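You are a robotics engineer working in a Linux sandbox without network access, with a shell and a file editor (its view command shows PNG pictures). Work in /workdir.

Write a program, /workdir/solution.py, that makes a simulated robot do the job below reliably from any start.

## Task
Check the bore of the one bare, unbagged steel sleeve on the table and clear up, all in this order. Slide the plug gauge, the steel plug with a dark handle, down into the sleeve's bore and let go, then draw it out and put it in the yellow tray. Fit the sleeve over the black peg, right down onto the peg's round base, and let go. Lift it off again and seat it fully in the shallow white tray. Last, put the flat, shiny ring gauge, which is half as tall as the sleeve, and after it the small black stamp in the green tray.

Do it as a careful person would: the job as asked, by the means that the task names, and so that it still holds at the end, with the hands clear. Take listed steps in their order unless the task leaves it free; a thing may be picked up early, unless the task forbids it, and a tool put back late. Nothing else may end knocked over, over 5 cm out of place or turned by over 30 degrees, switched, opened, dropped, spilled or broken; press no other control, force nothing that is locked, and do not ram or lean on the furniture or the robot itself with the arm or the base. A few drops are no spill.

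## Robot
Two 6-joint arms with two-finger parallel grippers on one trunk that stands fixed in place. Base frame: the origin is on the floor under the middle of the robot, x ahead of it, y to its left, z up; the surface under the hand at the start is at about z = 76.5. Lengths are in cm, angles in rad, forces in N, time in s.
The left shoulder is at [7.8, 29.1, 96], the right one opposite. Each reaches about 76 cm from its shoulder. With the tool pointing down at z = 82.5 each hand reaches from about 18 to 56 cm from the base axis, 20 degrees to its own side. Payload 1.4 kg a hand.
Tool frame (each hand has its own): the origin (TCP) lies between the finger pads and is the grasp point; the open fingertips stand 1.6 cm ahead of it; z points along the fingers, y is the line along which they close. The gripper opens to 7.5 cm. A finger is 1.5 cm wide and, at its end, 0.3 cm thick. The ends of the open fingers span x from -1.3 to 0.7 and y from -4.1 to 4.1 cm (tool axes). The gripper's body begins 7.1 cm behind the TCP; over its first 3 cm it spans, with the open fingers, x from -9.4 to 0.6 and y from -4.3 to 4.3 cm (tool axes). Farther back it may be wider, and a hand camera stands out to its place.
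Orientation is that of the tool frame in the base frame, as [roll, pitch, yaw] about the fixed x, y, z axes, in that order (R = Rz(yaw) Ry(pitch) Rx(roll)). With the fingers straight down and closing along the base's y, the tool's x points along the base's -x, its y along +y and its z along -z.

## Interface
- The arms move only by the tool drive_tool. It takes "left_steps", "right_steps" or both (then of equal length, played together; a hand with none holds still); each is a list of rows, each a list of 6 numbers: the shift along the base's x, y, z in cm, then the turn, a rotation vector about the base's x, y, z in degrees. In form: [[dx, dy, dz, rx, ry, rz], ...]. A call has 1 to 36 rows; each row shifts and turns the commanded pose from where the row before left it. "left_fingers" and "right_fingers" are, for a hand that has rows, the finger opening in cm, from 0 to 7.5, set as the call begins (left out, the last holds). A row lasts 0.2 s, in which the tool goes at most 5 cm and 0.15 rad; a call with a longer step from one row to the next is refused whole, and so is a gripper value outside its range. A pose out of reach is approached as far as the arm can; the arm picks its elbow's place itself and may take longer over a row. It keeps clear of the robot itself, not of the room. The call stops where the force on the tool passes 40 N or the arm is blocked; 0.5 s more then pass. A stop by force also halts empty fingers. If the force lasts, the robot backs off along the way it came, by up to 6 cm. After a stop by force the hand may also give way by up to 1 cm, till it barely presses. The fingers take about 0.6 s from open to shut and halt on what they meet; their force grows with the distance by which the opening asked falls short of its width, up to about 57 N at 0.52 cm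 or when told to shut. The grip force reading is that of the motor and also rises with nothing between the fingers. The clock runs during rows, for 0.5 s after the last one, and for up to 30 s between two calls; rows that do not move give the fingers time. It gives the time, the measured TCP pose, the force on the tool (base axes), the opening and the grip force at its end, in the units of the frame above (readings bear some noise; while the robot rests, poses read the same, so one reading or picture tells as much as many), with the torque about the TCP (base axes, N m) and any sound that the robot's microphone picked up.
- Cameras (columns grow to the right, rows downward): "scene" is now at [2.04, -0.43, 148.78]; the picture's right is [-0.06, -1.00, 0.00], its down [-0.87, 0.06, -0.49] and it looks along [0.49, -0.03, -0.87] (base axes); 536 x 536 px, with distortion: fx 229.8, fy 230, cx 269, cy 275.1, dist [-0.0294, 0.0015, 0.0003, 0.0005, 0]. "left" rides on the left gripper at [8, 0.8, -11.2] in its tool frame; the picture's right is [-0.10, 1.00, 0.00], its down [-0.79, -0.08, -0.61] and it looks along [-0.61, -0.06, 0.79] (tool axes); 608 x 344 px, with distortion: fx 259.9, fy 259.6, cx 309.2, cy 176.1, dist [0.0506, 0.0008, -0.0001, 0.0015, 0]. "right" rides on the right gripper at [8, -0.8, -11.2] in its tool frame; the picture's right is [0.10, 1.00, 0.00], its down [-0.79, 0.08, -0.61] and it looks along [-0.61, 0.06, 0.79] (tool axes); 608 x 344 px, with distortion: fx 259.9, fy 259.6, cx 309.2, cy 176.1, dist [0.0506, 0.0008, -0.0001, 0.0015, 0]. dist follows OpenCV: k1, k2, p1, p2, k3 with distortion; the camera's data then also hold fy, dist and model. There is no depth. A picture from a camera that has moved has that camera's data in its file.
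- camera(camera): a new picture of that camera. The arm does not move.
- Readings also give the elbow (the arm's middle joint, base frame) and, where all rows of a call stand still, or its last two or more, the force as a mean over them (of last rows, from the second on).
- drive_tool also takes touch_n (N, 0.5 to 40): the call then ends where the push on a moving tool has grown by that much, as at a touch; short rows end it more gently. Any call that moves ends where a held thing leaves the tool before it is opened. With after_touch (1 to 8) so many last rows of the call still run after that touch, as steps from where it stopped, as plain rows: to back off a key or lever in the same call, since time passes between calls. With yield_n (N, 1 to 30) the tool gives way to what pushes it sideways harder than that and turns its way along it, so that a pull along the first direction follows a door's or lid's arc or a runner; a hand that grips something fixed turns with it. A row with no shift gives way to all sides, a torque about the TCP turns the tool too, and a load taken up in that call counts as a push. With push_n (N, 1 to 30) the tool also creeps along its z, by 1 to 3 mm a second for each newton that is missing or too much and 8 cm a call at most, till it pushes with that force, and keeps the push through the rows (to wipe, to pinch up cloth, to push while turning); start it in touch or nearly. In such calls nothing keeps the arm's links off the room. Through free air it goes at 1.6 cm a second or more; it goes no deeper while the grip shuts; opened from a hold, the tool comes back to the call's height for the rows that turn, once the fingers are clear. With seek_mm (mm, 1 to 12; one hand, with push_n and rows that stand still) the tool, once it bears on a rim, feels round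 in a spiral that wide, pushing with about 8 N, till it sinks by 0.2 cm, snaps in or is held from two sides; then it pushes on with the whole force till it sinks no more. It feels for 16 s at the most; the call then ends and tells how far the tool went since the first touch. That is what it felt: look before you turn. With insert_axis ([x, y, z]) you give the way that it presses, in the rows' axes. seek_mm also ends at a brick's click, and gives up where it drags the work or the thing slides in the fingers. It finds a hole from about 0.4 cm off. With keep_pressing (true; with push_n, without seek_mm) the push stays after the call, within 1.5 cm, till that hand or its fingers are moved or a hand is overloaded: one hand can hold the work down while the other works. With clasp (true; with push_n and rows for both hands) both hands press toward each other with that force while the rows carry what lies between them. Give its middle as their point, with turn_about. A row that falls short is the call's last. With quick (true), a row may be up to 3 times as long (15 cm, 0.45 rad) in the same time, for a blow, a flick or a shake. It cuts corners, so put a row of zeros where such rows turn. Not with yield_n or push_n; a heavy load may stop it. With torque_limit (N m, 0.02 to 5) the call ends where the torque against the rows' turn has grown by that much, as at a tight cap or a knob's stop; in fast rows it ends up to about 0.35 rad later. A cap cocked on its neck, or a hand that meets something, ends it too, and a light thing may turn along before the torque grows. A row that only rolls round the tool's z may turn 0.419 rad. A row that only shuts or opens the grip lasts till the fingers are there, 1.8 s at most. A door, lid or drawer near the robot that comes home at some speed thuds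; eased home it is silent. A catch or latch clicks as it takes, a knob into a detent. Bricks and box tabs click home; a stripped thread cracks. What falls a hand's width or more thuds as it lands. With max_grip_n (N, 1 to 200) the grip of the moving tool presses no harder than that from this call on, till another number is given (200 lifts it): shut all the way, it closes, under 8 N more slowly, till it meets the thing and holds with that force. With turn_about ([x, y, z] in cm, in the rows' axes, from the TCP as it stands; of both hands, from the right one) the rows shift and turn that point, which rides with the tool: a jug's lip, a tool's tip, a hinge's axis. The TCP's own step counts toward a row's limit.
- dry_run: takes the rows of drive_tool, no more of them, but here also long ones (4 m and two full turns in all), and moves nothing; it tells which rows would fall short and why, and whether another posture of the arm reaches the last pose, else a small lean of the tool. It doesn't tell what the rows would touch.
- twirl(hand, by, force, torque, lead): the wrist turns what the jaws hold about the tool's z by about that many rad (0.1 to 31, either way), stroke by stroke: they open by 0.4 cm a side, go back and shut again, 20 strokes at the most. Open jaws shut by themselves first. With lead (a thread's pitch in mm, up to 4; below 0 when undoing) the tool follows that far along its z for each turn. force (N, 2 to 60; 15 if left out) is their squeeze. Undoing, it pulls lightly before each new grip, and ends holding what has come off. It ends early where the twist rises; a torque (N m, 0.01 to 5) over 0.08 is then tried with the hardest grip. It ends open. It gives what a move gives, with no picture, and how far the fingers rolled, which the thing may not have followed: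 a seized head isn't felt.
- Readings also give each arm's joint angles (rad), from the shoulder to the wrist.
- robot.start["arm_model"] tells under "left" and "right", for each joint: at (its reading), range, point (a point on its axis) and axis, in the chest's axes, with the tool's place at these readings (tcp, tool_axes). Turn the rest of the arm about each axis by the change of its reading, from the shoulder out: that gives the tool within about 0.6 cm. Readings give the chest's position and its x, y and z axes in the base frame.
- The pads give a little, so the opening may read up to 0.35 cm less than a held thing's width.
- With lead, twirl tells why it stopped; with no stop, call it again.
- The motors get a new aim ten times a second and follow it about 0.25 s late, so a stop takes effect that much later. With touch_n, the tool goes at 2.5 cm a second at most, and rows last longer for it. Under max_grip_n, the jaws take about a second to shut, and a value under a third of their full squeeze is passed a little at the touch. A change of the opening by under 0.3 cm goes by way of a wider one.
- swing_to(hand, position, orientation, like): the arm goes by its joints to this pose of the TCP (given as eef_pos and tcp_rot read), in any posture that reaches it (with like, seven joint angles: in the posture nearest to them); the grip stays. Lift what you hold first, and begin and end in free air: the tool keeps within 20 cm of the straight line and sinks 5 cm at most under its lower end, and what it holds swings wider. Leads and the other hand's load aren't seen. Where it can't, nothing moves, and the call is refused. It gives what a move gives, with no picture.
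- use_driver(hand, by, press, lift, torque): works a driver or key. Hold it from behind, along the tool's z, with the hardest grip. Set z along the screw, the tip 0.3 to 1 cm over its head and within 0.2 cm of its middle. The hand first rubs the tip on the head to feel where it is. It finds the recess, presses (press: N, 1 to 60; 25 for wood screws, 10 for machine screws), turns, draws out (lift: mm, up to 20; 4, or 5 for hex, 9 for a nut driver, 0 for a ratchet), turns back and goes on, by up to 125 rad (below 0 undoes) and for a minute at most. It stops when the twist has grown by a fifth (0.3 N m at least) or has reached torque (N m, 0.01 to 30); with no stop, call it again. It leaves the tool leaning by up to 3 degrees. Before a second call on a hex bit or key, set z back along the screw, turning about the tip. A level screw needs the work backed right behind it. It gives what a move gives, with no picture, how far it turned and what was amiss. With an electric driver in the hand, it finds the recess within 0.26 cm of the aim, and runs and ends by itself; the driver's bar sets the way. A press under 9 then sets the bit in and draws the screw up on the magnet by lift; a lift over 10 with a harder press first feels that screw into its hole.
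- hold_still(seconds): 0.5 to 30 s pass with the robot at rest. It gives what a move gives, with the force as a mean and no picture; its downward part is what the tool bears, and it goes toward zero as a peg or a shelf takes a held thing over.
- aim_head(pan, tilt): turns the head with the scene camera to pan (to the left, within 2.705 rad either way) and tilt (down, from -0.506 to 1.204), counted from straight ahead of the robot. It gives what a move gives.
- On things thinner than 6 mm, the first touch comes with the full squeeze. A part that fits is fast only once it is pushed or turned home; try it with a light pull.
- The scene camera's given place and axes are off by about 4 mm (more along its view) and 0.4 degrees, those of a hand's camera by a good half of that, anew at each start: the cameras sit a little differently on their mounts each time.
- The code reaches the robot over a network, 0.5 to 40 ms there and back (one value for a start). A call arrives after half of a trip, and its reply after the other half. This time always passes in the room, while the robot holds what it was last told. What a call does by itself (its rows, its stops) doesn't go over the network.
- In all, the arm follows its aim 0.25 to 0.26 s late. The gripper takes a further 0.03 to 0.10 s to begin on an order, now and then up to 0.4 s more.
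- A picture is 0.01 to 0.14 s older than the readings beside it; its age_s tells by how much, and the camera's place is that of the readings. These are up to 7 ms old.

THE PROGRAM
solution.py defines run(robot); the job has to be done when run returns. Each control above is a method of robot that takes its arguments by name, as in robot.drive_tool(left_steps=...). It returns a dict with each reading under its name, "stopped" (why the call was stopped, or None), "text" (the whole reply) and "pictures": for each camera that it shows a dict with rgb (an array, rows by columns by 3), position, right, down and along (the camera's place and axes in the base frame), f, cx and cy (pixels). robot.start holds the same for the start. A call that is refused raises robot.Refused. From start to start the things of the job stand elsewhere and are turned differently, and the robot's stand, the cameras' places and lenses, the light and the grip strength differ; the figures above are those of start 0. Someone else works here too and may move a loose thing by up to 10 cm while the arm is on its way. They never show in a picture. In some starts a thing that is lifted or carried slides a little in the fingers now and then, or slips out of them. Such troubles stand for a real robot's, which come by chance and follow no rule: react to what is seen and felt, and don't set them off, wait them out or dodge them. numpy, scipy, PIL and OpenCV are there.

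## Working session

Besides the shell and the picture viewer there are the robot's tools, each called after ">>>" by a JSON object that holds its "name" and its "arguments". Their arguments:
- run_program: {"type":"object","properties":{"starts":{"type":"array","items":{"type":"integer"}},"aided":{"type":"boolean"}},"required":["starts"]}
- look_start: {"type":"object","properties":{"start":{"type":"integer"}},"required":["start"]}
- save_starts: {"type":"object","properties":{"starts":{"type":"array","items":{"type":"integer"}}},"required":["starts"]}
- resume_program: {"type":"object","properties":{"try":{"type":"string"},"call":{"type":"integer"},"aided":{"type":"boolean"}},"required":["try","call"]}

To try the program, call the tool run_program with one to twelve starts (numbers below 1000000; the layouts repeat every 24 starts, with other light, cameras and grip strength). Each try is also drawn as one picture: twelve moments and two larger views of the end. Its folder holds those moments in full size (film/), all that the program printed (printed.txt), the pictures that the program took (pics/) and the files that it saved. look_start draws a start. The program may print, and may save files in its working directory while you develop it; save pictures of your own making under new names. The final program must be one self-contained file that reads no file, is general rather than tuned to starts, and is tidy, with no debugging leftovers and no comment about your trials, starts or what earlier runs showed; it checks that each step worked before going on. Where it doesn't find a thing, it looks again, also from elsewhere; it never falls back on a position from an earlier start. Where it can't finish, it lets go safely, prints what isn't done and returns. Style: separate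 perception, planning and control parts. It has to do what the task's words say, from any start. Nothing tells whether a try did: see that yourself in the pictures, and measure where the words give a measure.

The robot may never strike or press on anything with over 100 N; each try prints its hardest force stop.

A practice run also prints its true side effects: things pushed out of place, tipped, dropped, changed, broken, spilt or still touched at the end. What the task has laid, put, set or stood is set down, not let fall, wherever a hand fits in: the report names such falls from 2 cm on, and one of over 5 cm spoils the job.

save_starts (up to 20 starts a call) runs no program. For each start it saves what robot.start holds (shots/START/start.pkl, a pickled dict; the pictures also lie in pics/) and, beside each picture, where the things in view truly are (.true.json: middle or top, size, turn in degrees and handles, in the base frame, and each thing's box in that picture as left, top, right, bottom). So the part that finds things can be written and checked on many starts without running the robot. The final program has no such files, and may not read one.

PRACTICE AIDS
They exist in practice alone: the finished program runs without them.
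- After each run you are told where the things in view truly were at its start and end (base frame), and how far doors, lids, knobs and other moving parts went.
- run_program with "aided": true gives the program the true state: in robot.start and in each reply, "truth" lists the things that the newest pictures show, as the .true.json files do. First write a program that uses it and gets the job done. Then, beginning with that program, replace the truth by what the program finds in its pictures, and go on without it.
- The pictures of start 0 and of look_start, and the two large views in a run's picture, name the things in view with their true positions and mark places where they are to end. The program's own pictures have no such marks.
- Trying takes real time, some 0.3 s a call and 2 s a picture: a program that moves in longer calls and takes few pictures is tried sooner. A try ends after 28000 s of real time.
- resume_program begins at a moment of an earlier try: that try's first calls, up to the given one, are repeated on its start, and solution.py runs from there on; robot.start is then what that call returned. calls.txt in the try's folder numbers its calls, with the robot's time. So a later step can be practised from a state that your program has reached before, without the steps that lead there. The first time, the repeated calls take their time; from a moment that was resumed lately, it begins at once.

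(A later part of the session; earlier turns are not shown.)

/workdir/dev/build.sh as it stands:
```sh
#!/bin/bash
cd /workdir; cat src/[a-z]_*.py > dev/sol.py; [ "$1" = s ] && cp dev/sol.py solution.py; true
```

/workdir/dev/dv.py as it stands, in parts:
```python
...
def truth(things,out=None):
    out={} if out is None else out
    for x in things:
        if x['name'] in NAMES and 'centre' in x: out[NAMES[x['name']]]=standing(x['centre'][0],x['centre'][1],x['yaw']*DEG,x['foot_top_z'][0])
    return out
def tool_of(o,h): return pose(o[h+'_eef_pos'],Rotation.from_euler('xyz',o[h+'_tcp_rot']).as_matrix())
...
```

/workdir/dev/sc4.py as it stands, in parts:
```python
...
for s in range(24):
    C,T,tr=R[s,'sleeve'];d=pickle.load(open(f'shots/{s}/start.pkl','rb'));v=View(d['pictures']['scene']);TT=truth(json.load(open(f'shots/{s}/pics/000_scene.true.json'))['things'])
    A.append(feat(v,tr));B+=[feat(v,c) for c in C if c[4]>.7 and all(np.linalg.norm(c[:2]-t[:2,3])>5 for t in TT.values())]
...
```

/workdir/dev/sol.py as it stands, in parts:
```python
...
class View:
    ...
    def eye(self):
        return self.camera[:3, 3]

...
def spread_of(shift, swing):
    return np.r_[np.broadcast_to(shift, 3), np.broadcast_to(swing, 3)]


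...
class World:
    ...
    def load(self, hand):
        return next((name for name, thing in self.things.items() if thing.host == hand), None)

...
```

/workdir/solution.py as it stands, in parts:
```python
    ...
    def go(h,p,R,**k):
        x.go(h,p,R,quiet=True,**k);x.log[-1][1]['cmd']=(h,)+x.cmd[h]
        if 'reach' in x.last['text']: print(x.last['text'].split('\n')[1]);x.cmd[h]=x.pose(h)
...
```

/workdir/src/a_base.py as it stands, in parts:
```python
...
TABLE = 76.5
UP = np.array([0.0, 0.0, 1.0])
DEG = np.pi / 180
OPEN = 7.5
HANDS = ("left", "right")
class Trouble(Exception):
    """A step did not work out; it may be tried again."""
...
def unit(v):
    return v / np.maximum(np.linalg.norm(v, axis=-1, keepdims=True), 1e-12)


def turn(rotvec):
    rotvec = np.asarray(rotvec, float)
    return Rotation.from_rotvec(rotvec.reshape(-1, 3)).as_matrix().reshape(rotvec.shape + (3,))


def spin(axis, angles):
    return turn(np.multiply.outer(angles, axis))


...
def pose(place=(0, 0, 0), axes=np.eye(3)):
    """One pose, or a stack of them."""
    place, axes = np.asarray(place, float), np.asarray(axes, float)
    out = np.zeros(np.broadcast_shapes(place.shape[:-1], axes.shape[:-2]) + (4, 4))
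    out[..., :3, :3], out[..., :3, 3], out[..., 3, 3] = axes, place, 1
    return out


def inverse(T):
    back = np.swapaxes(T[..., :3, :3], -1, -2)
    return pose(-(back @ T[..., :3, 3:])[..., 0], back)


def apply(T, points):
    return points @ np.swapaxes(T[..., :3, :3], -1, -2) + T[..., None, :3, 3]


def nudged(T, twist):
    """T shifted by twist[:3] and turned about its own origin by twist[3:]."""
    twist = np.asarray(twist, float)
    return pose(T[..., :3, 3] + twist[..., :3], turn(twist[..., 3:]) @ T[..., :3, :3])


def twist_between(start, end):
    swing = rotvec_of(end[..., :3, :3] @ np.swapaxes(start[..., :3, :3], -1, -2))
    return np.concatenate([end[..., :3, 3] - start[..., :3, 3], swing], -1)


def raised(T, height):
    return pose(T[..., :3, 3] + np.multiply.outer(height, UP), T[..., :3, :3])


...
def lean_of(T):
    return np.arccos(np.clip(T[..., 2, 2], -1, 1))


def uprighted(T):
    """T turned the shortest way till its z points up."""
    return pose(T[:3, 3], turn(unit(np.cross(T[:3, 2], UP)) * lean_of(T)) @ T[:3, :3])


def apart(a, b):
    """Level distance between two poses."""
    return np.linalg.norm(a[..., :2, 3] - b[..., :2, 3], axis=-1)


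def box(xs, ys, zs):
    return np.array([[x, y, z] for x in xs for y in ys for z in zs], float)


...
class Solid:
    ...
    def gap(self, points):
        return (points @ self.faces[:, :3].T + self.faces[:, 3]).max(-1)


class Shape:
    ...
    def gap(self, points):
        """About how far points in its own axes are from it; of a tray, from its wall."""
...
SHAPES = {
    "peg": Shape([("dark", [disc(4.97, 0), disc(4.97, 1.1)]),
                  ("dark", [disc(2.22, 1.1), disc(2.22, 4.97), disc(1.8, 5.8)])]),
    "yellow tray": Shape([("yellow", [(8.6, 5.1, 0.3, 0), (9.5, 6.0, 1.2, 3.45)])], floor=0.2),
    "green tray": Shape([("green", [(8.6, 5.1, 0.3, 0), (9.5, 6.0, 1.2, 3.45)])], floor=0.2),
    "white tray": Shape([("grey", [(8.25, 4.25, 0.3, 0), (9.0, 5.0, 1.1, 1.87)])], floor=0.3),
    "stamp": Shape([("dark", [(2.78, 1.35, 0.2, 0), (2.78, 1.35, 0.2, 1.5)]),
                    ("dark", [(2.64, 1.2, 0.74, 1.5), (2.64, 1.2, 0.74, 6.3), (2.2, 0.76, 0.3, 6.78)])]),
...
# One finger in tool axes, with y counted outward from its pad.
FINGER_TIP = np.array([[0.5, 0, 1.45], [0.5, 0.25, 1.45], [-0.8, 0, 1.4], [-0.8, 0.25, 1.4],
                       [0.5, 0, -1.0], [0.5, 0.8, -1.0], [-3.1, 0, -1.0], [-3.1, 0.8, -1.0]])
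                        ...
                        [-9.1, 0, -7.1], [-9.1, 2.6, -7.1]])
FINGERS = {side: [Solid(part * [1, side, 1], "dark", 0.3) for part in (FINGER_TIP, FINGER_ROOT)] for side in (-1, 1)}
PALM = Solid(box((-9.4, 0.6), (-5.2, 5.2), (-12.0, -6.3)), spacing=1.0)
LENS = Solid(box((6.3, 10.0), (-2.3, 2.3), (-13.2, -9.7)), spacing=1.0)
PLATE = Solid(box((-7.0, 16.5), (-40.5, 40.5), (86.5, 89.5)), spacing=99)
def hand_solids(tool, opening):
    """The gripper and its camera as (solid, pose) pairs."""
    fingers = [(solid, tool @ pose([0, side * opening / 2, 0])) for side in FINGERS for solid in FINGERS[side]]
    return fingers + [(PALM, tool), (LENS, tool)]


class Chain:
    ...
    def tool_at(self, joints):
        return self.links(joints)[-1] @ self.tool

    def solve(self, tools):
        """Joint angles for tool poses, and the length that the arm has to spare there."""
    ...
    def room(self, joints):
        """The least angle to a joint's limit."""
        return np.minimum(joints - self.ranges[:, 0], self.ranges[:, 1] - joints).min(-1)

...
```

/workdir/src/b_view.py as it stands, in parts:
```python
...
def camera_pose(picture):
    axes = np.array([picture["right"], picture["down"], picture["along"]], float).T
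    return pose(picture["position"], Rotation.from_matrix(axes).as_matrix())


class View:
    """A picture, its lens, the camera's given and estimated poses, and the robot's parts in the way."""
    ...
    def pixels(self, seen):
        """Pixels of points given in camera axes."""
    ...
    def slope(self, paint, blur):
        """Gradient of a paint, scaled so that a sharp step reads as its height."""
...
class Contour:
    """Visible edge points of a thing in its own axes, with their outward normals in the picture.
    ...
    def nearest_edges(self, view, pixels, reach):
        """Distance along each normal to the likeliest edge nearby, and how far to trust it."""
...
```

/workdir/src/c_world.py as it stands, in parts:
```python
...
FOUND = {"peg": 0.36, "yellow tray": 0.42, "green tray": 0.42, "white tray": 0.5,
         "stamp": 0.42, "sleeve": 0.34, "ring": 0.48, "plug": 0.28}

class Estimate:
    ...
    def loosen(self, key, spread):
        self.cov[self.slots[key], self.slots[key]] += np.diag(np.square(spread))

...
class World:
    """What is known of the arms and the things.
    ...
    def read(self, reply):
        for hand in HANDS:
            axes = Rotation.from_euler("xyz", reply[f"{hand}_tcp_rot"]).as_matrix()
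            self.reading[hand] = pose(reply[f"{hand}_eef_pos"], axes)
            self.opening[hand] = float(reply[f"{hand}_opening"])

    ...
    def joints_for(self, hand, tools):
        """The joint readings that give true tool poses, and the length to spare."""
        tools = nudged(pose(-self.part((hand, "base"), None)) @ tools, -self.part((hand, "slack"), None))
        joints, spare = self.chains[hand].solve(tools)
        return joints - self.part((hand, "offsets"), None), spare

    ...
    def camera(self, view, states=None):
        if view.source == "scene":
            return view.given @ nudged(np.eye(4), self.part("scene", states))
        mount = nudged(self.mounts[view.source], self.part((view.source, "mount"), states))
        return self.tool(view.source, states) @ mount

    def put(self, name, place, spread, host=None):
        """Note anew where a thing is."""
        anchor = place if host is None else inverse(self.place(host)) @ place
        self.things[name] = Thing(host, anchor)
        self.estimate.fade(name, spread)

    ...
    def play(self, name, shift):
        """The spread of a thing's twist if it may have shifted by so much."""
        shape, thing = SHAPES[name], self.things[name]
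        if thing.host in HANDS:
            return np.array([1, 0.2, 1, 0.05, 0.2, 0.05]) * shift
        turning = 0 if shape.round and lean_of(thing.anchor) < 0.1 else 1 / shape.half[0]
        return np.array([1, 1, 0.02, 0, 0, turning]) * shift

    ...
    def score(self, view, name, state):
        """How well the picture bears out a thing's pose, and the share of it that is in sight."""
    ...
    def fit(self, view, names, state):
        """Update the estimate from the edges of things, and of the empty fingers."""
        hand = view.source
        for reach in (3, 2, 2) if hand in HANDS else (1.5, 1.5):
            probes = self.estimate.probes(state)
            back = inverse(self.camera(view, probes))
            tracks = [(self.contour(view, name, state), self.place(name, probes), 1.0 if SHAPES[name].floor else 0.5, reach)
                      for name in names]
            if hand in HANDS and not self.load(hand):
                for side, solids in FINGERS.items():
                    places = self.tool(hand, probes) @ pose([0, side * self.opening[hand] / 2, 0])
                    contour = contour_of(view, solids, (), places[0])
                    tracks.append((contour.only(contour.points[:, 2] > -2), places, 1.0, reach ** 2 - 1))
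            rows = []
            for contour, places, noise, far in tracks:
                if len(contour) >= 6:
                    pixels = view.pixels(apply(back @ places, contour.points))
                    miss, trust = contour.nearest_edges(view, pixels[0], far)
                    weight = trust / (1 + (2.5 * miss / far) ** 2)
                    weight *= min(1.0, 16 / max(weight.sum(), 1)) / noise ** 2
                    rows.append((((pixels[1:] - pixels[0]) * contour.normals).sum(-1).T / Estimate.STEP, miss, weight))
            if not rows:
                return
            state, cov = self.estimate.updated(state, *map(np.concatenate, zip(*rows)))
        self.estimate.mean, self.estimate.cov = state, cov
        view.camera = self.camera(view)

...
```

View /workdir/view/a.png

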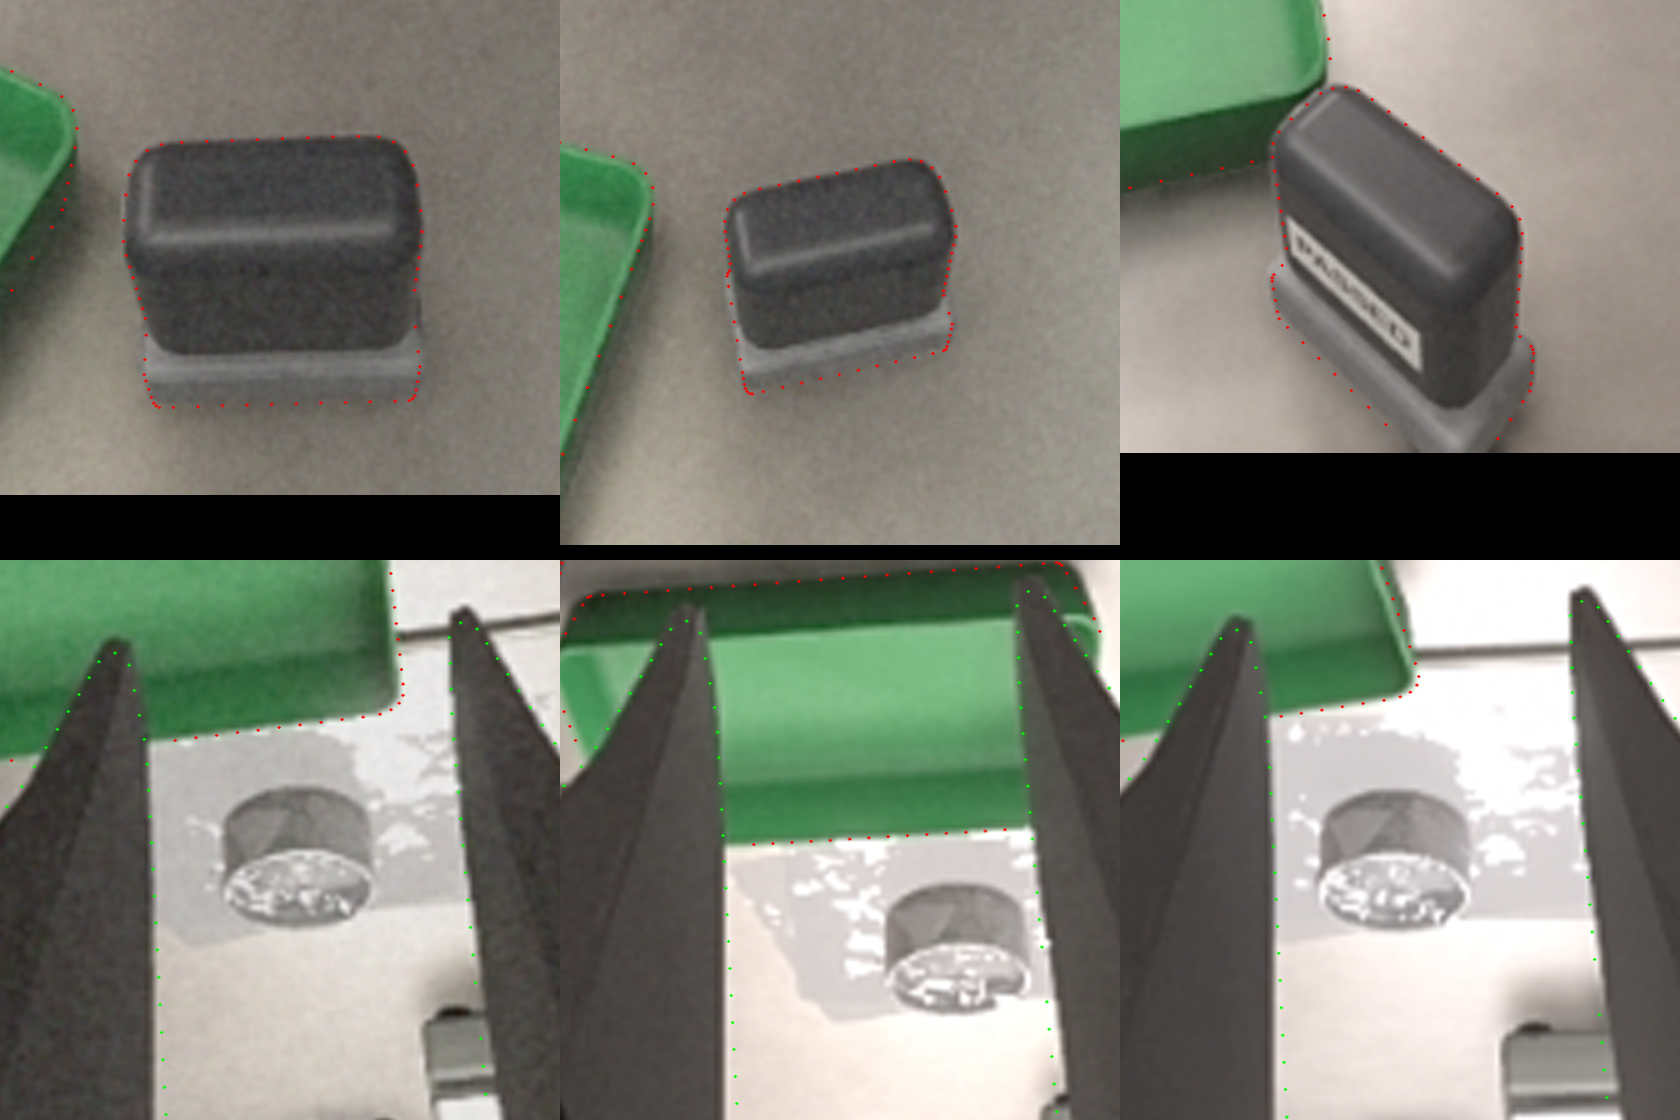

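```bash
cd /workdir; sed -i 's/"stamp": Shape(\[("dark", \[(2.78, 1.35, 0.2, 0), (2.78, 1.35, 0.2, 1.5)\]),/"stamp": Shape([("grey", [(2.83, 1.38, 0.3, 0), (2.83, 1.38, 0.3, 1.25), (2.7, 1.25, 0.3, 1.5)]),/' src/a_base.py; dev/build.sh
cat > dev/fg2.py <<'E'
from dv import *
G=[]
for s in range(0,64):
    d=pickle.load(open(f'shots/{s}/start.pkl','rb'))
    for h in HANDS:
        v=View(h,d['pictures'][h]);v.paint={'dark':v.paint['dark']};v.slope('dark',.7);v.paint=None;v.lens={k:x for k,x in v.lens.items() if k!='rgb'};G.append([h,[(v,d[h+'_opening'])],inverse(tool_of(d,h))@v.given,np.zeros(6)])
for run in('004_start0','004_start4','004_start13'):
    log=pickle.load(open(f'runs/{run}/log.pkl','rb'))
    for h in HANDS:
        L=[]
        for t,o in log:
            if 'right_opening' in o: last=o
            if t=='fing' and h in o['pictures'] and last[h+'_opening']>1: L.append((View(h,o['pictures'][h]),last[h+'_opening']))
        G.append([h,L,inverse(tool_of(log[0][1],h))@camera_pose(log[0][1]['pictures'][h]),np.zeros(6)])
    del log
P=np.array([0.1,0,1.5,1.6,.25,.8,.5,-.8]);P0=P.copy();PS=np.array([.2,.1,.2,.15,.1,.2,.05,.3])
def poly(P):
    yib,y0,zb,zf,t,t1,xf,xb=P
    V=np.array([[-3.1,yib,-1],[xb,y0,zb],[xf,y0,zf],[xf,y0+t,zf],[xf,t1,-1]]);pts=[];tan=[]
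    for a,b,u in zip(V,V[1:],(np.linspace(.05,.9,9),np.linspace(.2,.7,3),[.5],np.linspace(.1,.85,8))):
        for x in u: pts.append(a+(b-a)*x);tan.append(unit(b-a))
    return np.array(pts),np.array(tan)
for it,reach in enumerate((8,5,3,2,2,2,2)):
    H=np.diag(1/PS**2);b=H@(P0-P);keep=[];res=[]
    for g in G:
        h,L,M,m=g;rows=[]
        for v,op in L:
            for side in(-1,1):
                def px(P,m,e=0):
                    p,t=poly(P);p=(p+e*t+[0,op/2,0])*[1,side,1];return v.pixels(apply(inverse(nudged(M,m)),p))
                u=px(P,m);n=unit(px(P,m,.01)-u)[:,::-1]*[1,-1]*side
                c=Contour(u,n,np.full(len(u),'dark'),1);d,w=c.nearest_edges(v,u,reach);w=w/(1+(2.5*d/reach)**2)
                JP=np.array([((px(P+1e-3*e,m)-u)*n).sum(1)/1e-3 for e in np.eye(8)]).T;JM=np.array([((px(P,m+1e-4*e)-u)*n).sum(1)/1e-4 for e in np.eye(6)]).T
                rows.append((JP,JM,d,w));res.append(np.where(w>.3,d,np.nan))
        JP,JM,d,w=map(np.concatenate,zip(*rows));w=w/.5**2;L0=np.diag(1/spread_of(.2,.25*DEG)**2)
        A=JM.T@(JM*w[:,None])+L0;B=JM.T@(JP*w[:,None]);c=JM.T@(w*d)-L0@m
        H+=JP.T@(JP*w[:,None])-B.T@np.linalg.solve(A,B);b+=JP.T@(w*d)-B.T@np.linalg.solve(A,c);keep.append((A,B,c))
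    dP=np.linalg.solve(H,b);P+=dP
    for g,(A,B,c) in zip(G,keep): g[3]=g[3]+np.linalg.solve(A,c-B@dP)
    m=np.array([g[3] for g in G]);print(P.round(3).tolist(),np.nanstd(res).round(2),np.isnan(res).mean().round(2))
print(m[0::2].mean(0),m[1::2].mean(0),m.std(0));print(np.nanmean(res,0));print([ (g[0],g[3][:3]) for g in G[-6:]]);print(G[0][2],G[1][2],G[2][2])
E
OMP_NUM_THREADS=1 python3 dev/fg2.py
```

```text
[0.104, 0.0, 1.492, 1.605, 0.3, 0.759, 0.505, -0.769] 2.27 0.24
[0.1, 0.004, 1.567, 1.624, 0.283, 0.75, 0.498, -0.744] 0.45 0.08
[0.1, 0.005, 1.585, 1.613, 0.279, 0.747, 0.5, -0.717] 0.25 0.09
[0.102, 0.006, 1.585, 1.605, 0.278, 0.745, 0.506, -0.701] 0.21 0.09
[0.102, 0.006, 1.586, 1.602, 0.278, 0.744, 0.508, -0.696] 0.2 0.09
[0.102, 0.007, 1.587, 1.604, 0.278, 0.745, 0.508, -0.696] 0.2 0.09
[0.102, 0.007, 1.587, 1.603, 0.278, 0.745, 0.508, -0.696] 0.2 0.09
[-0.11  0.    0.04  0.   -0.   -0.  ] [-0.07  0.02  0.13  0.    0.    0.  ] [0.2  0.13 0.24 0.   0.   0.  ]
[-0.25 -0.11  0.03  0.19  0.27  0.22  0.07 -0.09 -0.24 -0.01  0.01 -0.04  0.   -0.    0.    0.01  0.01 -0.   -0.   -0.01 -0.01]
[('left', array([-0.15, -0.01,  0.29])), ('right', array([-0.47, -0.03,  0.19])), ('left', array([-0.35, -0.05, -0.07])), ('right', array([ 0.07, -0.04,  0.12])), ('left', array([-0.3 ,  0.06,  0.1 ])), ('right', array([-0.03,  0.32,  0.05]))]
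[[ -0.1   -0.79  -0.61   7.95]
 [  1.    -0.08  -0.06   0.83]
 [  0.    -0.61   0.79 -11.16]
 [  0.     0.     0.     1.  ]] [[  0.1   -0.79  -0.61   8.02]
 [  1.     0.08   0.06  -0.75]
 [  0.    -0.61   0.79 -11.28]
 [  0.     0.     0.     1.  ]] [[ -0.1   -0.79  -0.61   7.93]
 [  1.    -0.08  -0.06   0.79]
 [  0.    -0.61   0.79 -11.22]
 [  0.     0.     0.     1.  ]]
```

```bash
cd /workdir; python3 - <<'E'
s=open('src/a_base.py').read()
a=s.index('FINGER_TIP = ');b=s.index('FINGERS = ')
s=s[:a]+'''FINGER_WAIST = np.array([[0.5, 0, -1.0], [0.5, 0.75, -1.0], [-3.1, 0.1, -1.0], [-3.1, 0.75, -1.0]])
FINGER_TIP = np.r_[FINGER_WAIST, box((-0.7, 0.5), (0, 0.28), [1.6])]
FINGER_ROOT = np.r_[FINGER_WAIST, box((-7.3, 0.5), [2.5], [-5.3]), box((-9.1, 0.5), (0, 2.6), [-7.1])]
'''+s[b:]
open('src/a_base.py','w').write(s)
s=open('src/c_world.py').read()
s=s.replace("contour.points[:, 2] > -2)","contour.points[:, 2] > -0.9)").replace('"ring": 0.48','"ring": 0.42')
open('src/c_world.py','w').write(s)
E
cat > src/d_plan.py <<'E'


# ======================================================================================
# Planning
# ======================================================================================

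GRIP_HEIGHT = {"plug": 6.4, "sleeve": 2.3, "ring": 1.95, "stamp": 4.6}
PITCHES = np.arange(-15, 56, 5) * DEG
HEADINGS = np.arange(-180, 180, 7.5) * DEG
LOW_CLUTTER = 3.0


@dataclass
class Goal:
    """Where a thing is to stand: on or in a host, at one of some spots along the host's length."""
    host: str
    spots: tuple
    seat: float
    fitted: bool = False

    @property
    def depth(self):
        return SHAPES[self.host].height - self.seat


@dataclass
class Pick:
    """A grasp: the tool's pose in the thing's axes, and the width between the fingers."""
    hand: str
    grip: np.ndarray
    width: float

    @property
    def opening(self):
        return min(self.width + 3.0, OPEN)


def hand_axes(heading, pitch):
    """Fingers down, leaning by pitch toward the heading, and closing across it."""
    return spin(UP, heading) @ spin(np.array([0, -1.0, 0]), pitch) @ np.diag([-1.0, 1, -1])


def hand_points(opening):
    """Points on the hand in tool axes, and the extra berth that each one needs."""
    points, berths = [], []
    for solid, place in hand_solids(np.eye(4), opening):
        bulky = solid in (PALM, LENS)
        own = np.r_[solid.corners, solid.points[::1 if bulky else 4]]
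        points.append(apply(place, own))
        berths.append(np.full(len(own), 0.5 * bulky))
    return np.concatenate(points), np.concatenate(berths)


def gaps(world, points, ignore):
    """How far points are from the robot's base plate and from the things not ignored."""
    out = PLATE.gap(points)
    for name, thing in world.things.items():
        if name not in ignore and thing.host not in HANDS:
            out = np.minimum(out, SHAPES[name].gap(apply(inverse(world.place(name)), points)))
    return out


def penalty(value, least, enough):
    """Nothing where there is enough, 1 at the least, and endless below that."""
    return np.where(value < least, np.inf, np.clip((enough - value) / (enough - least), 0, 1) ** 2)


def posture_costs(world, hand, name, stations, opening):
    """How awkward each series of tool poses is; stations has the shape (series, poses, 4, 4)."""
    joints, spare = world.joints_for(hand, stations)
    costs = (penalty(world.chains[hand].room(joints).min(1), 0.04, 0.2) + 1.5 * penalty(spare.min(1), 0.4, 4.0)
             + 0.6 * (joints[:, 0, 4] - np.pi / 2) ** 2 + 0.1 * joints[:, 0, 5] ** 2)
    able = np.isfinite(costs)
    points, berths = hand_points(opening)
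    points = apply(stations[able], points)
    free = np.minimum(gaps(world, points, [name]), points[..., 2] - TABLE + 2 * (berths == 0)) - berths
    costs[able] += 2 * penalty(free.min((1, 2), initial=np.inf), 0.15, 2.0)
    return costs


def approach_of(name, grasp):
    """From where the hand looks at a thing that it is about to grasp, and where it lines up."""
    straddle = 2.0 if name in ("plug", "stamp") else SHAPES[name].height - GRIP_HEIGHT[name] + 2.3
    return raised(grasp @ pose([0, 0, -7.0]), 2.0), raised(grasp, straddle)


def arrival_of(goal, tool):
    """From where the hand looks at the host of what it carries, and where it hovers over it."""
    hover = raised(tool, goal.depth + 1.3)
    heading = unit(np.cross(hover[..., :3, 1], UP))
    return pose(0.7 * UP - 5.5 * heading) @ hover, hover


def grips_of(name, pitch):
    """The ways to grip an upright thing with the fingers leaning by pitch."""
    shape = SHAPES[name]
    turns = HEADINGS if shape.round else np.arange(4) * np.pi / 2
    axes = hand_axes(turns, pitch)
    part = shape.parts[-1][0]
    widths = 2 * np.where(np.abs(np.cos(turns)) > 0.5, part[1], part[0])
    return pose(GRIP_HEIGHT[name] * UP + 0.3 * axes[:, :, 0], axes), widths


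def best_seat(world, hand, name, grip, goal, opening):
    """The cheapest pose of a gripped thing in its host's axes, with its cost."""
    host, shape = world.place(goal.host), SHAPES[name]
    seats = np.concatenate([pose([spot, 0, goal.seat], spin(UP, HEADINGS)) for spot in goal.spots])
    tools = host @ seats @ grip
    look, hover = arrival_of(goal, tools)
    costs = posture_costs(world, hand, name, np.stack([tools, hover, look, raised(hover, 2.0)], 1), opening)
    if not goal.fitted:
        hull = apply(host @ seats, shape.hull)
        costs += penalty(gaps(world, hull, [name]).min(1), 0.3, 1.6)
        costs += penalty(gaps(world, hull, [name, goal.host]).min(1), 0.3, 1.3 * shape.height)
    return seats[costs.argmin()], costs.min()


def plan_pick(world, name, goal, hands=HANDS):
    """The hand and grasp that serve best both where a thing stands and where it is to go."""
    place, choices = world.place(name), []
    for hand in hands:
        for pitch in PITCHES:
            grips, widths = grips_of(name, pitch)
            for width in np.unique(widths):
                pick = Pick(hand, None, width)
                grasps = place @ grips[widths == width]
                look, above = approach_of(name, grasps)
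                stations = np.stack([grasps, above, look, raised(grasps, 6.0)], 1)
                costs = posture_costs(world, hand, name, stations, pick.opening)
                if np.isfinite(costs.min()):
                    pick.grip = grips[widths == width][costs.argmin()]
                    cost = costs.min() + best_seat(world, hand, name, pick.grip, goal, pick.opening)[1]
                    choices.append((cost + 2 * (pitch - 10 * DEG) ** 2 + 0.05 * width, pick))
    cost, pick = min(choices, key=lambda choice: choice[0], default=(np.inf, None))
    if not np.isfinite(cost):
        raise Trouble(f"no hand can take the {name} to the {goal.host}")
    return pick


def plan_route(world, hand, goal):
    """Joint readings for a way to a tool pose: up, across as low as is safe, and down."""
    chain, load = world.chains[hand], world.load(hand)
    points, berths = hand_points(world.opening[hand])
    ends = np.stack([world.tool(hand), goal])
    if load:
        hull = apply(inverse(ends[0]) @ world.place(load), SHAPES[load].hull)
        points, berths = np.r_[points, hull], np.r_[berths, np.zeros(len(hull))]
    margin = 1.4 if load else 2.2
    for level in np.arange(ends[:, 2, 3].min(), 108, 0.7):
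        tops = world.joints_for(hand, raised(ends, np.maximum(level - ends[:, 2, 3], 0)))[0]
        tops = np.clip(tops, chain.ranges[:, 0] + 0.03, chain.ranges[:, 1] - 0.03)
        swept = apply(world.tool(hand, joints=np.linspace(*tops, 40)), points)
        if (np.minimum(gaps(world, swept, []), swept[..., 2] - TABLE - LOW_CLUTTER) - berths).min() > margin:
            return tops
    raise Trouble("there is no free way for the hand")


def standby(world, hand, swing):
    """A high pose over the bench, swung outward by so much from straight ahead."""
    heading = swing if hand == "left" else -swing
    place = world.chains[hand].foot[:2] + 24 * np.array([np.cos(heading), np.sin(heading)])
    return pose([*place, 103], hand_axes(heading, 17 * DEG))
E
cat > src/e_control.py <<'E'


# ======================================================================================
# Control
# ======================================================================================

FRICTION = np.array([1.6, 6.5, 5.0, 2.4, 4.8, 3.2]) * 1e-3
CREEP = 0.6e-3


class Stopped(Trouble):
    """A move ended before its time."""


class Arm:
    """Moves one hand. Its soft joints trail their aim by a sag and by their friction."""

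    def __init__(self, robot, world, hand):
        self.robot, self.world, self.hand, self.chain = robot, world, hand, world.chains[hand]
        self.aim, self.sag = world.joints(hand), np.zeros(6)

    @property
    def tool(self):
        return self.world.tool(self.hand)

    @property
    def opening(self):
        return self.world.opening[self.hand]

    def drive(self, rows, **options):
        for first in range(0, len(rows), 36):
            reply = self.robot.drive_tool(**{f"{self.hand}_steps": rows[first:first + 36].tolist()}, **options)
            self.world.read(reply)
            if reply["stopped"] or "out of reach" in reply["text"]:
                self.aim = self.world.joints(self.hand) + self.sag
                raise Stopped(reply["stopped"] or "a pose was out of reach")

    def run(self, path, pace, touching=False):
        """Lead the joints' readings through a path, at a pace in cm a row, easing in and out."""
        before = self.world.joints(self.hand)
        path = np.r_[before[None], path]
        steps = twist_between(self.chain.tool_at(path[:-1]), self.chain.tool_at(path[1:]))
        spans = np.maximum(np.linalg.norm(steps[:, :3], axis=1) / pace, np.linalg.norm(steps[:, 3:], axis=1) / 0.09)
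        marks = np.r_[0, np.cumsum(spans + 1e-6)]
        count = int(np.ceil(marks[-1])) + 2 * (marks[-1] > 3)
        speeds = np.minimum(np.minimum(np.arange(1, count + 1), np.arange(count, 0, -1)), 3)
        times = marks[-1] * np.cumsum(speeds) / speeds.sum()
        aims, lead, last, sense = [self.aim], self.aim - before, before, np.zeros(6)
        for joints in np.stack([np.interp(times, marks, column) for column in path.T], 1):
            moving = np.abs(joints - last) > CREEP
            sense, last = np.where(moving, np.sign(joints - last), sense), np.where(moving, joints, last)
            lead = np.where(moving, self.sag + FRICTION * sense, lead)
            aims.append(joints + lead)
        self.send(np.array(aims))
        if not touching:
            after = self.world.joints(self.hand)
            lead = self.aim - after
            slid = (sense != 0) & (np.abs(after - before) > CREEP)
            self.sag = np.where(slid, lead - FRICTION * sense, np.clip(self.sag, lead - FRICTION, lead + FRICTION))

    def send(self, aims):
        tools = self.chain.tool_at(aims)
        rows = twist_between(tools[:-1], tools[1:]) / [1, 1, 1, DEG, DEG, DEG]
        split = int(np.ceil(max(np.linalg.norm(rows[:, :3], axis=1).max() / 4.8,
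                                np.linalg.norm(rows[:, 3:], axis=1).max() / 8.3, 1)))
        self.aim = aims[-1]
        self.drive(np.r_[np.repeat(rows / split, split, axis=0), np.zeros((1, 6))])

    def glide(self, goal, pace, touching=False):
        """Go straight to a true tool pose."""
        line = nudged(self.tool, np.linspace(0, 1, 9)[1:, None] * twist_between(self.tool, goal))
        joints, spare = self.world.joints_for(self.hand, line)
        if spare.min() < 0 or self.chain.room(joints[-1]) < 0:
            raise Trouble("a pose is out of reach")
        self.run(joints, pace, touching)

    def miss(self, goal):
        """How far the fingers, or the foot of what they hold, are from where a goal puts them."""
        load = self.world.load(self.hand)
        foot = (inverse(self.tool) @ self.world.place(load))[:3, 3] if load else np.zeros(3)
        shift = apply(goal, foot[None]) - apply(self.tool, foot[None])
        return max(np.linalg.norm(shift), 8 * np.linalg.norm(twist_between(self.tool, goal)[3:]))

    def reach(self, goal, pace, tolerance):
        """Go straight to a pose and correct until the readings agree with it."""
        for _ in range(6):
            if self.miss(goal) < tolerance:
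                break
            self.glide(goal, pace)

    def travel(self, goal):
        """Go to a pose over whatever is in the way."""
        start, end = plan_route(self.world, self.hand, goal)
        top = self.world.tool(self.hand, joints=start)
        self.reach(top, 2.0, 0.6)
        self.run(np.linspace(self.world.joints(self.hand), end, 20)[1:], 2.2 if self.world.load(self.hand) else 3.5)
        self.reach(goal, 1.5, 0.6)

    def fingers(self, opening):
        self.drive(np.zeros((2, 6)), **{f"{self.hand}_fingers": float(opening)})

    def relax(self):
        """Take back what the aim lies beyond the hand."""
        joints = self.world.joints(self.hand)
        self.send(np.array([self.aim, joints + np.clip(self.aim - joints, self.sag - FRICTION, self.sag + FRICTION)]))
E
cat > src/f_job.py <<'E'


# ======================================================================================
# The job
# ======================================================================================

ALONG = tuple(np.arange(-4.5, 4.6, 1.5))
STEPS = [
    ("slide the plug gauge into the sleeve", "plug", Goal("sleeve", (0,), 0.0, fitted=True)),
    ("put the plug gauge in the yellow tray", "plug", Goal("yellow tray", ALONG, SHAPES["yellow tray"].floor)),
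    ("fit the sleeve over the peg", "sleeve", Goal("peg", (0,), 1.1, fitted=True)),
    ("seat the sleeve in the white tray", "sleeve", Goal("white tray", ALONG[1:-1], SHAPES["white tray"].floor)),
    ("put the ring gauge in the green tray", "ring", Goal("green tray", (-4, -3.2, 3.2, 4), SHAPES["green tray"].floor)),
    ("put the stamp in the green tray", "stamp", Goal("green tray", ALONG, SHAPES["green tray"].floor)),
]
PARKED = 65 * DEG


class Job:
    def __init__(self, robot):
        self.robot, self.world = robot, World(robot.start)
        self.arms = {hand: Arm(robot, self.world, hand) for hand in HANDS}

    # Looking.

    def look(self, source):
        return self.world.observe(source, self.robot.camera(camera=source)["pictures"][source])

    def lacking(self):
        return [name for name in SHAPES if name not in self.world.things or self.world.things[name].missing]

    def park(self, hand, swing=PARKED):
        arm, goal = self.arms[hand], standby(self.world, hand, swing)
        if not self.world.load(hand) and arm.miss(goal) > 3:
            arm.travel(goal)

    def survey(self, wanted):
        """Find things with the scene camera, moving the arms out of its way as needed."""
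        for swing in (PARKED, 0.0, 110 * DEG):
            for hand in HANDS:
                self.park(hand, swing)
            view, _ = self.look("scene")
            for name in self.lacking():
                self.world.search(view, name)
            if not set(wanted) & set(self.lacking()):
                return
        raise Trouble(f"cannot find the {', '.join(set(wanted) & set(self.lacking()))}")

    def sight(self, hand, name):
        """Look with the hand; returns whether the thing is where it was thought to be."""
        before = self.world.place(name)
        view, seen = self.look(hand)
        if name not in seen and not self.world.search(view, name, near=before):
            self.survey([name])
            return False
        return apart(before, self.world.place(name)) < 1.5

    # Picking up.

    def pick(self, name, goal):
        world = self.world
        pick = plan_pick(world, name, goal)
        arm = self.arms[pick.hand]
        for hand in HANDS:
            if hand != pick.hand:
                self.park(hand)
        arm.travel(approach_of(name, world.place(name) @ pick.grip)[0])
        arm.fingers(pick.opening)
        if not self.sight(arm.hand, name):
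            raise Trouble(f"the {name} has been moved")
        better = plan_pick(world, name, goal, [pick.hand])
        if arm.miss(approach_of(name, world.place(name) @ better.grip)[0]) > 2.5:
            arm.travel(approach_of(name, world.place(name) @ better.grip)[0])
        if better.opening != pick.opening:
            arm.fingers(better.opening)
        pick = better
        tolerance = 0.12 if pick.opening - pick.width < 2 else 0.2
        for _ in range(3):
            arm.reach(approach_of(name, world.place(name) @ pick.grip)[1], 1.5, tolerance)
            if not self.sight(arm.hand, name):
                raise Trouble(f"the {name} has been moved")
            if arm.miss(approach_of(name, world.place(name) @ pick.grip)[1]) < 2 * tolerance:
                break
        arm.reach(world.place(name) @ pick.grip, 0.7, tolerance)
        if not self.sight(arm.hand, name):
            raise Trouble(f"the {name} has been moved")
        arm.reach(world.place(name) @ pick.grip, 0.7, tolerance)
        held = inverse(arm.tool) @ world.place(name)
        arm.fingers(0.0)
        if abs(arm.opening - pick.width + 0.1) > 0.45:
            raise Trouble(f"the fingers did not close on the {name}")
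        world.put(name, arm.tool @ pinched(held), spread_of([0.08, 0.03, 0.08], 0.7 * DEG), arm.hand)
        return arm, pick

    # Setting down.

    def place(self, arm, name, goal, opening):
        world = self.world

        def tool_for(seat):
            return world.place(goal.host) @ seat @ inverse(world.place(name)) @ arm.tool

        def height():
            return (inverse(world.place(goal.host)) @ world.place(name))[2, 3] - goal.seat

        for _ in range(4):
            seat, cost = best_seat(world, arm.hand, name, inverse(world.place(name)) @ arm.tool, goal, opening)
            if not np.isfinite(cost):
                raise Trouble(f"the {goal.host} is out of reach with this grip")
            arm.travel(arrival_of(goal, tool_for(seat))[0])
            if self.sight(arm.hand, goal.host):
                break
        tolerance = 0.05 if goal.fitted else 0.2
        stages = {"sleeve": (4.4, 2.7), "peg": (5.7, 4.9)}.get(goal.host, (goal.depth + 1.3, 1.0))
        arm.reach(arrival_of(goal, tool_for(seat))[1], 1.5, 0.4)
        for stage in stages:
            for _ in range(4):
                arm.reach(raised(tool_for(seat), stage), 0.6, tolerance)
                self.look(arm.hand)
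                if arm.miss(raised(tool_for(seat), stage)) < 2 * tolerance:
                    break
        aim = height()
        while aim > -0.6 and height() > 0.05 and height() - aim < 1.2:
            aim -= 0.5
            arm.glide(raised(tool_for(seat), aim), 0.25, touching=True)
            note("press", aim, height())
        self.look(arm.hand)
        if height() > 0.3:
            raise Trouble(f"the {name} does not go down on the {goal.host}")
        arm.relax()
        standing_at = world.place(goal.host) @ seat if goal.fitted else uprighted(world.place(name))
        arm.fingers(opening)
        world.put(name, raised(standing_at, TABLE + goal.seat - standing_at[2, 3]), np.zeros(6), goal.host)
        world.estimate.loosen(name, world.play(name, 0.03 if goal.fitted else 0.2))
        world.estimate.loosen(goal.host, world.play(goal.host, 0.2 if goal.fitted else 0.05))
        look, above = approach_of(name, arm.tool)
        arm.reach(above, 0.8, 0.5)
        arm.reach(look, 1.5, 1.0)
        self.look(arm.hand)

    def transfer(self, name, goal):
        arm, pick = self.pick(name, goal)
        self.lift(arm, name)
        self.place(arm, name, goal, pick.opening)

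    def lift(self, arm, name):
        start = arm.tool
        arm.glide(raised(start, 1.2), 0.4)
        note("lift", twist_between(start, arm.tool))
        arm.reach(raised(start, 3.0), 0.6, 0.4)
        arm.reach(raised(start, 6.0), 1.0, 0.4)
        self.look(arm.hand)

    def run(self):
        self.survey(SHAPES)
        for words, name, goal in STEPS:
            for attempt in range(3):
                try:
                    self.transfer(name, goal)
                    break
                except Trouble as trouble:
                    print(f"{words}: {trouble}")
                    if any(self.world.load(hand) for hand in HANDS):
                        return
            else:
                return
        for hand in HANDS:
            self.park(hand)


def pinched(held):
    """A thing's pose in tool axes once the pads have centred it and laid it flat between them."""
    axis = held[:3, 2]
    flat = turn(np.cross(axis, unit(axis * [1, 0, 1]))) @ held[:3, :3]
    return pose(held[:3, 3] * [1, 0, 1], flat)


def run(robot):
    Job(robot).run()
E
cat > src/z_dev.py <<'E'


# ---- development hooks (not part of the final program) ----
import pickle as _pk, time as _time, os as _os, copy as _copy, traceback as _tb
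np.set_printoptions(suppress=True, linewidth=220, precision=2)
_LOG = []
_NAMES = {'bare steel sleeve': 'sleeve', 'plug gauge': 'plug', 'black bore gauge peg': 'peg', '30 mm ring gauge': 'ring', 'pre-inked inspection stamp': 'stamp', 'yellow sample tray': 'yellow tray', 'green bore-ok tray': 'green tray', 'white to-measure tray': 'white tray'}
_S = {'n': 0, 'truth': {}, 'calls': 0, 'f': None}
def note(*a):
    if _S['f']:
        _S['f'].write('[%d] ' % _S['calls'] + ' '.join('%.2f' % x if isinstance(x, float) else str(x) for x in a) + '\n'); _S['f'].flush()
class _Robot:
    def __init__(s, r): s._r = r; s.start = r.start; s.Refused = r.Refused
    def __getattr__(s, name):
        f = getattr(s._r, name)
        def g(**k):
            o = f(**k); _S['calls'] += 1
            if 'truth' in o and name == 'camera': _S['truth'] = {_NAMES[t['name']]: t for t in o['truth'] if t['name'] in _NAMES and 'centre' in t}
            if name != 'camera':
                _LOG.append((_S['calls'], name, k, {a: b for a, b in o.items() if a not in ('pictures', 'truth')}))
                extra = [l for l in o['text'].split('\n') if not l.startswith(('clock', 'left_', 'right_', 'chest', 'head pan'))]
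                if o.get('stopped') or extra: note('  !', name, o.get('stopped'), extra)
                for h in HANDS:
                    if h + '_fingers' in k: note('  fingers', h, k[h + '_fingers'], '->', o[h + '_opening'], o[h + '_gripper_force'], 't', o['clock'])
            return o
        return g
def _hook():
    ob = World.observe
    def observe(w, source, picture):
        _S['n'] += 1; _os.makedirs('looks', exist_ok=True)
        p = dict(picture); p['rgb'] = cv2.imencode('.png', picture['rgb'])[1]
        _pk.dump((dict(vars(w), things={k: vars(t) for k, t in w.things.items()}, estimate=vars(w.estimate), chains={k: vars(c) for k, c in w.chains.items()}), source, p, _S['truth']), open('looks/%03d.pkl' % _S['n'], 'wb'))
        before = w.tool(source) if source in HANDS else None
        v, seen = ob(w, source, picture); txt = []
        for n in w.things:
            sc, sh = w.score(v, n, None)
            if sh > .25:
                e = ''
                if n in _S['truth'] and n in ('plug', 'sleeve', 'ring', 'stamp', 'peg'):
                    t = _S['truth'][n]; c = apply(w.place(n), np.array([[0, 0, {'plug': 5.5, 'sleeve': 1.75, 'ring': .9, 'stamp': 3.4, 'peg': 2.9}[n]]]))[0]
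                    e = '[%.1f %.1f %.1f' % tuple(c - t['centre']) + (' t%s/%.0f]' % (t['tilt'], lean_of(w.place(n)) / DEG) if t['tilt'] or w.things[n].host in HANDS else ']')
                txt.append('%s%s %.2f/%.1f%s' % (n[:3], '' if n in seen else '?', sc, sh, e))
        tw = twist_between(before, w.tool(source)) if before is not None else np.zeros(6)
        note('look', _S['n'], source, 'd%.2f/%.1f' % (np.linalg.norm(tw[:3]), np.linalg.norm(tw[3:]) / DEG), ' '.join(txt))
        return v, seen
    World.observe = observe
    se = World.search
    def search(w, view, name, near=None):
        r = se(w, view, name, near); note('search', name, near is not None, r, [(round(float(f[0]), 2), f[1][:3, 3].round(1).tolist()) for f in sorted(getattr(w, 'finds', []), key=lambda f: -f[0])[:2]]); w.finds = []; return r
    World.search = search
    re_ = Arm.reach
    def reach(a, goal, pace, tol):
        c = _S['calls']; m0 = a.miss(goal); re_(a, goal, pace, tol)
        if _S['calls'] > c and tol < .3: note('  reach %.2f->%.2f (tol %.2f) in %d' % (m0, a.miss(goal), tol, _S['calls'] - c))
    Arm.reach = reach
    pp = plan_pick
    def pp2(world, name, goal, hands=HANDS):
        p = pp(world, name, goal, hands); T = world.place(name) @ p.grip
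        note('plan', name, goal.host, p.hand, 'pitch %.0f' % (180 - lean_of(T) / DEG), 'heading %.0f' % (np.arctan2(-T[0, 1], T[1, 1]) / DEG), 'w', float(p.width)); return p
    globals()['plan_pick'] = pp2
_run = run
def run(robot):
    _S['f'] = open('dev.txt', 'w'); _hook(); t0 = _time.time()
    pr = print
    globals()['print'] = lambda *a: (pr(*a), note('PRINT', *a))
    try: _run(_Robot(robot))
    except Exception: note(_tb.format_exc()); pr(_tb.format_exc()[-600:])
    finally:
        note('end', _time.time() - t0, _time.process_time()); _pk.dump(_LOG, open('moves.pkl', 'wb'))
E
dev/build.sh s; cat > dev/t5.py <<'E'
from dv import *
L={}
for s in range(64):
    L.setdefault(s%24,{});truth(json.load(open(f'shots/{s}/pics/000_scene.true.json'))['things'],L[s%24])
    for h in HANDS: truth(json.load(open(f'shots/{s}/pics/000_{h}.true.json'))['things'],L[s%24])
for s in range(24):
    w=World(pickle.load(open(f'shots/{s}/start.pkl','rb')));T=L[s];out=[];t0=time.time()
    for n in T: w.put(n,T[n],np.zeros(6))
    for words,n,g in STEPS:
        if n not in T or g.host not in T: out.append('-');continue
        try:
            p=plan_pick(w,n,g);G=w.place(n)@p.grip;seat,c=best_seat(w,p.hand,n,p.grip,g,p.opening);H=w.place(g.host)@seat@p.grip
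            out.append('%s p%.0f h%.0f>%.0f c%.1f'%(p.hand[0],180-lean_of(G)/DEG,np.arctan2(-G[0,1],G[1,1])/DEG,np.arctan2(-H[0,1],H[1,1])/DEG,c));w.put(n,w.place(g.host)@seat,np.zeros(6),g.host)
        except Trouble as e: out.append('FAIL')
    print(s,' | '.join(out),'%.0fs'%(time.time()-t0))
E
OMP_NUM_THREADS=1 python3 dev/t5.py
```

```text
0 r p0 h15>40 c0.2 | r p5 h40>-4 c0.0 | r p5 h48>-8 c1.1 | r p25 h30>30 c0.8 | l p5 h6>-7 c0.4 | l p10 h27>-0 c0.5 11s
1 r p0 h17>50 c0.2 | r p0 h50>0 c0.0 | r p5 h50>-8 c1.1 | r p25 h30>30 c1.0 | l p5 h19>-6 c0.4 | l p15 h-26>1 c0.5 10s
2 r p0 h3>32 c0.2 | r p10 h32>-6 c0.0 | r p20 h32>22 c1.3 | r p35 h22>22 c1.1 | l p0 h-2>-87 c0.5 | l p20 h-76>-5 c0.6 9s
3 r p0 h24>49 c0.2 | r p0 h49>-8 c0.0 | r p0 h49>52 c1.0 | r p20 h23>7 c0.8 | l p5 h-1>-8 c0.4 | l p10 h-57>-8 c0.5 11s
4 r p10 h36>47 c0.3 | r p10 h48>-0 c0.0 | r p25 h47>30 c1.3 | l p45 h-37>-23 c0.9 | l p15 h-1>7 c0.4 | l p15 h37>-0 c0.5 10s
5 r p0 h38>46 c0.2 | r p0 h46>4 c0.0 | r p5 h46>-8 c1.1 | r p25 h30>30 c0.8 | l p5 h4>5 c0.4 | l p5 h-103>-2 c0.5 11s
6 r p5 h8>36 c0.3 | r p0 h36>-7 c0.0 | r p20 h36>22 c1.3 | - | l p15 h-20>6 c0.4 | l p15 h12>-2 c0.5 8s
7 r p0 h26>35 c0.2 | r p0 h35>-7 c0.0 | r p20 h35>22 c1.3 | r p35 h22>22 c1.1 | l p15 h14>13 c0.4 | l p15 h39>5 c0.6 10s
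8 l p15 h-35>-25 c0.3 | l p30 h-25>-15 c0.1 | l p0 h-25>-8 c1.0 | l p5 h-8>45 c0.5 | l p0 h100>55 c0.3 | l p5 h49>47 c0.5 8s
9 r p0 h18>32 c0.2 | r p25 h32>0 c0.0 | r p30 h32>22 c1.3 | r p50 h22>52 c2.7 | l p25 h6>6 c0.3 | l p30 h-46>-10 c0.5 6s
10 r p10 h-3>38 c0.3 | r p15 h38>-0 c0.0 | r p20 h38>22 c1.3 | r p40 h22>45 c1.4 | l p5 h-7>9 c0.4 | l p15 h-17>-73 c0.7 9s
11 r p15 h5>37 c0.3 | r p25 h37>-0 c0.0 | r p30 h37>22 c1.3 | r p50 h22>52 c2.7 | l p25 h3>7 c0.3 | l p35 h-37>-60 c0.9 5s
12 r p0 h12>44 c0.2 | r p0 h44>-15 c0.0 | r p0 h43>52 c1.0 | - | l p5 h2>-3 c0.4 | l p10 h22>4 c0.5 8s
13 r p0 h18>39 c0.2 | r p0 h39>-1 c0.0 | r p5 h38>60 c1.1 | r p25 h30>30 c0.8 | l p5 h-27>3 c0.4 | l p10 h-109>10 c0.5 9s
14 r p0 h34>40 c0.2 | r p0 h40>-3 c0.0 | r p10 h26>30 c1.2 | r p25 h30>30 c0.8 | l p5 h-12>-7 c0.4 | l p10 h-69>-7 c0.5 10s
15 r p20 h11>42 c0.4 | r p20 h42>1 c0.0 | r p35 h42>30 c1.3 | l p50 h-30>-23 c2.5 | l p25 h5>13 c0.4 | l p30 h-83>-3 c0.6 5s
16 r p0 h23>47 c0.2 | r p15 h47>-7 c0.0 | r p20 h47>22 c1.3 | r p35 h22>22 c1.1 | l p5 h59>-7 c0.4 | l p15 h-42>-0 c0.5 9s
17 l p25 h-50>-37 c0.4 | r p25 h38>-3 c0.0 | r p20 h39>22 c1.3 | r p35 h22>22 c1.1 | l p5 h16>8 c0.4 | l p15 h33>16 c0.5 8s
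18 r p5 h7>30 c0.3 | r p0 h30>-11 c0.0 | r p20 h30>22 c1.3 | - | l p15 h2>7 c0.4 | l p15 h-20>-0 c0.5 7s
19 r p0 h28>40 c0.2 | r p0 h40>-3 c0.0 | r p20 h40>22 c1.3 | - | l p15 h-20>0 c0.4 | l p15 h-36>-7 c0.5 8s
20 r p5 h9>48 c0.3 | r p10 h48>-4 c0.0 | r p20 h48>22 c1.3 | r p35 h22>22 c1.1 | l p15 h9>2 c0.4 | l p15 h-54>-6 c0.6 9s
21 r p5 h13>50 c0.3 | r p5 h50>-14 c0.0 | r p5 h49>60 c1.1 | r p25 h30>30 c0.8 | l p5 h-21>-8 c0.4 | l p5 h-108>-90 c0.7 9s
22 l p25 h-32>-24 c0.4 | l p25 h-24>-15 c0.0 | l p0 h-23>-0 c1.0 | l p0 h-0>45 c0.5 | l p0 h96>52 c0.3 | - 5s
23 r p0 h24>43 c0.2 | r p0 h43>-15 c0.0 | r p5 h43>-8 c1.1 | r p25 h30>22 c0.8 | l p5 h-9>-5 c0.4 | l p10 h-91>2 c0.5 10s
```

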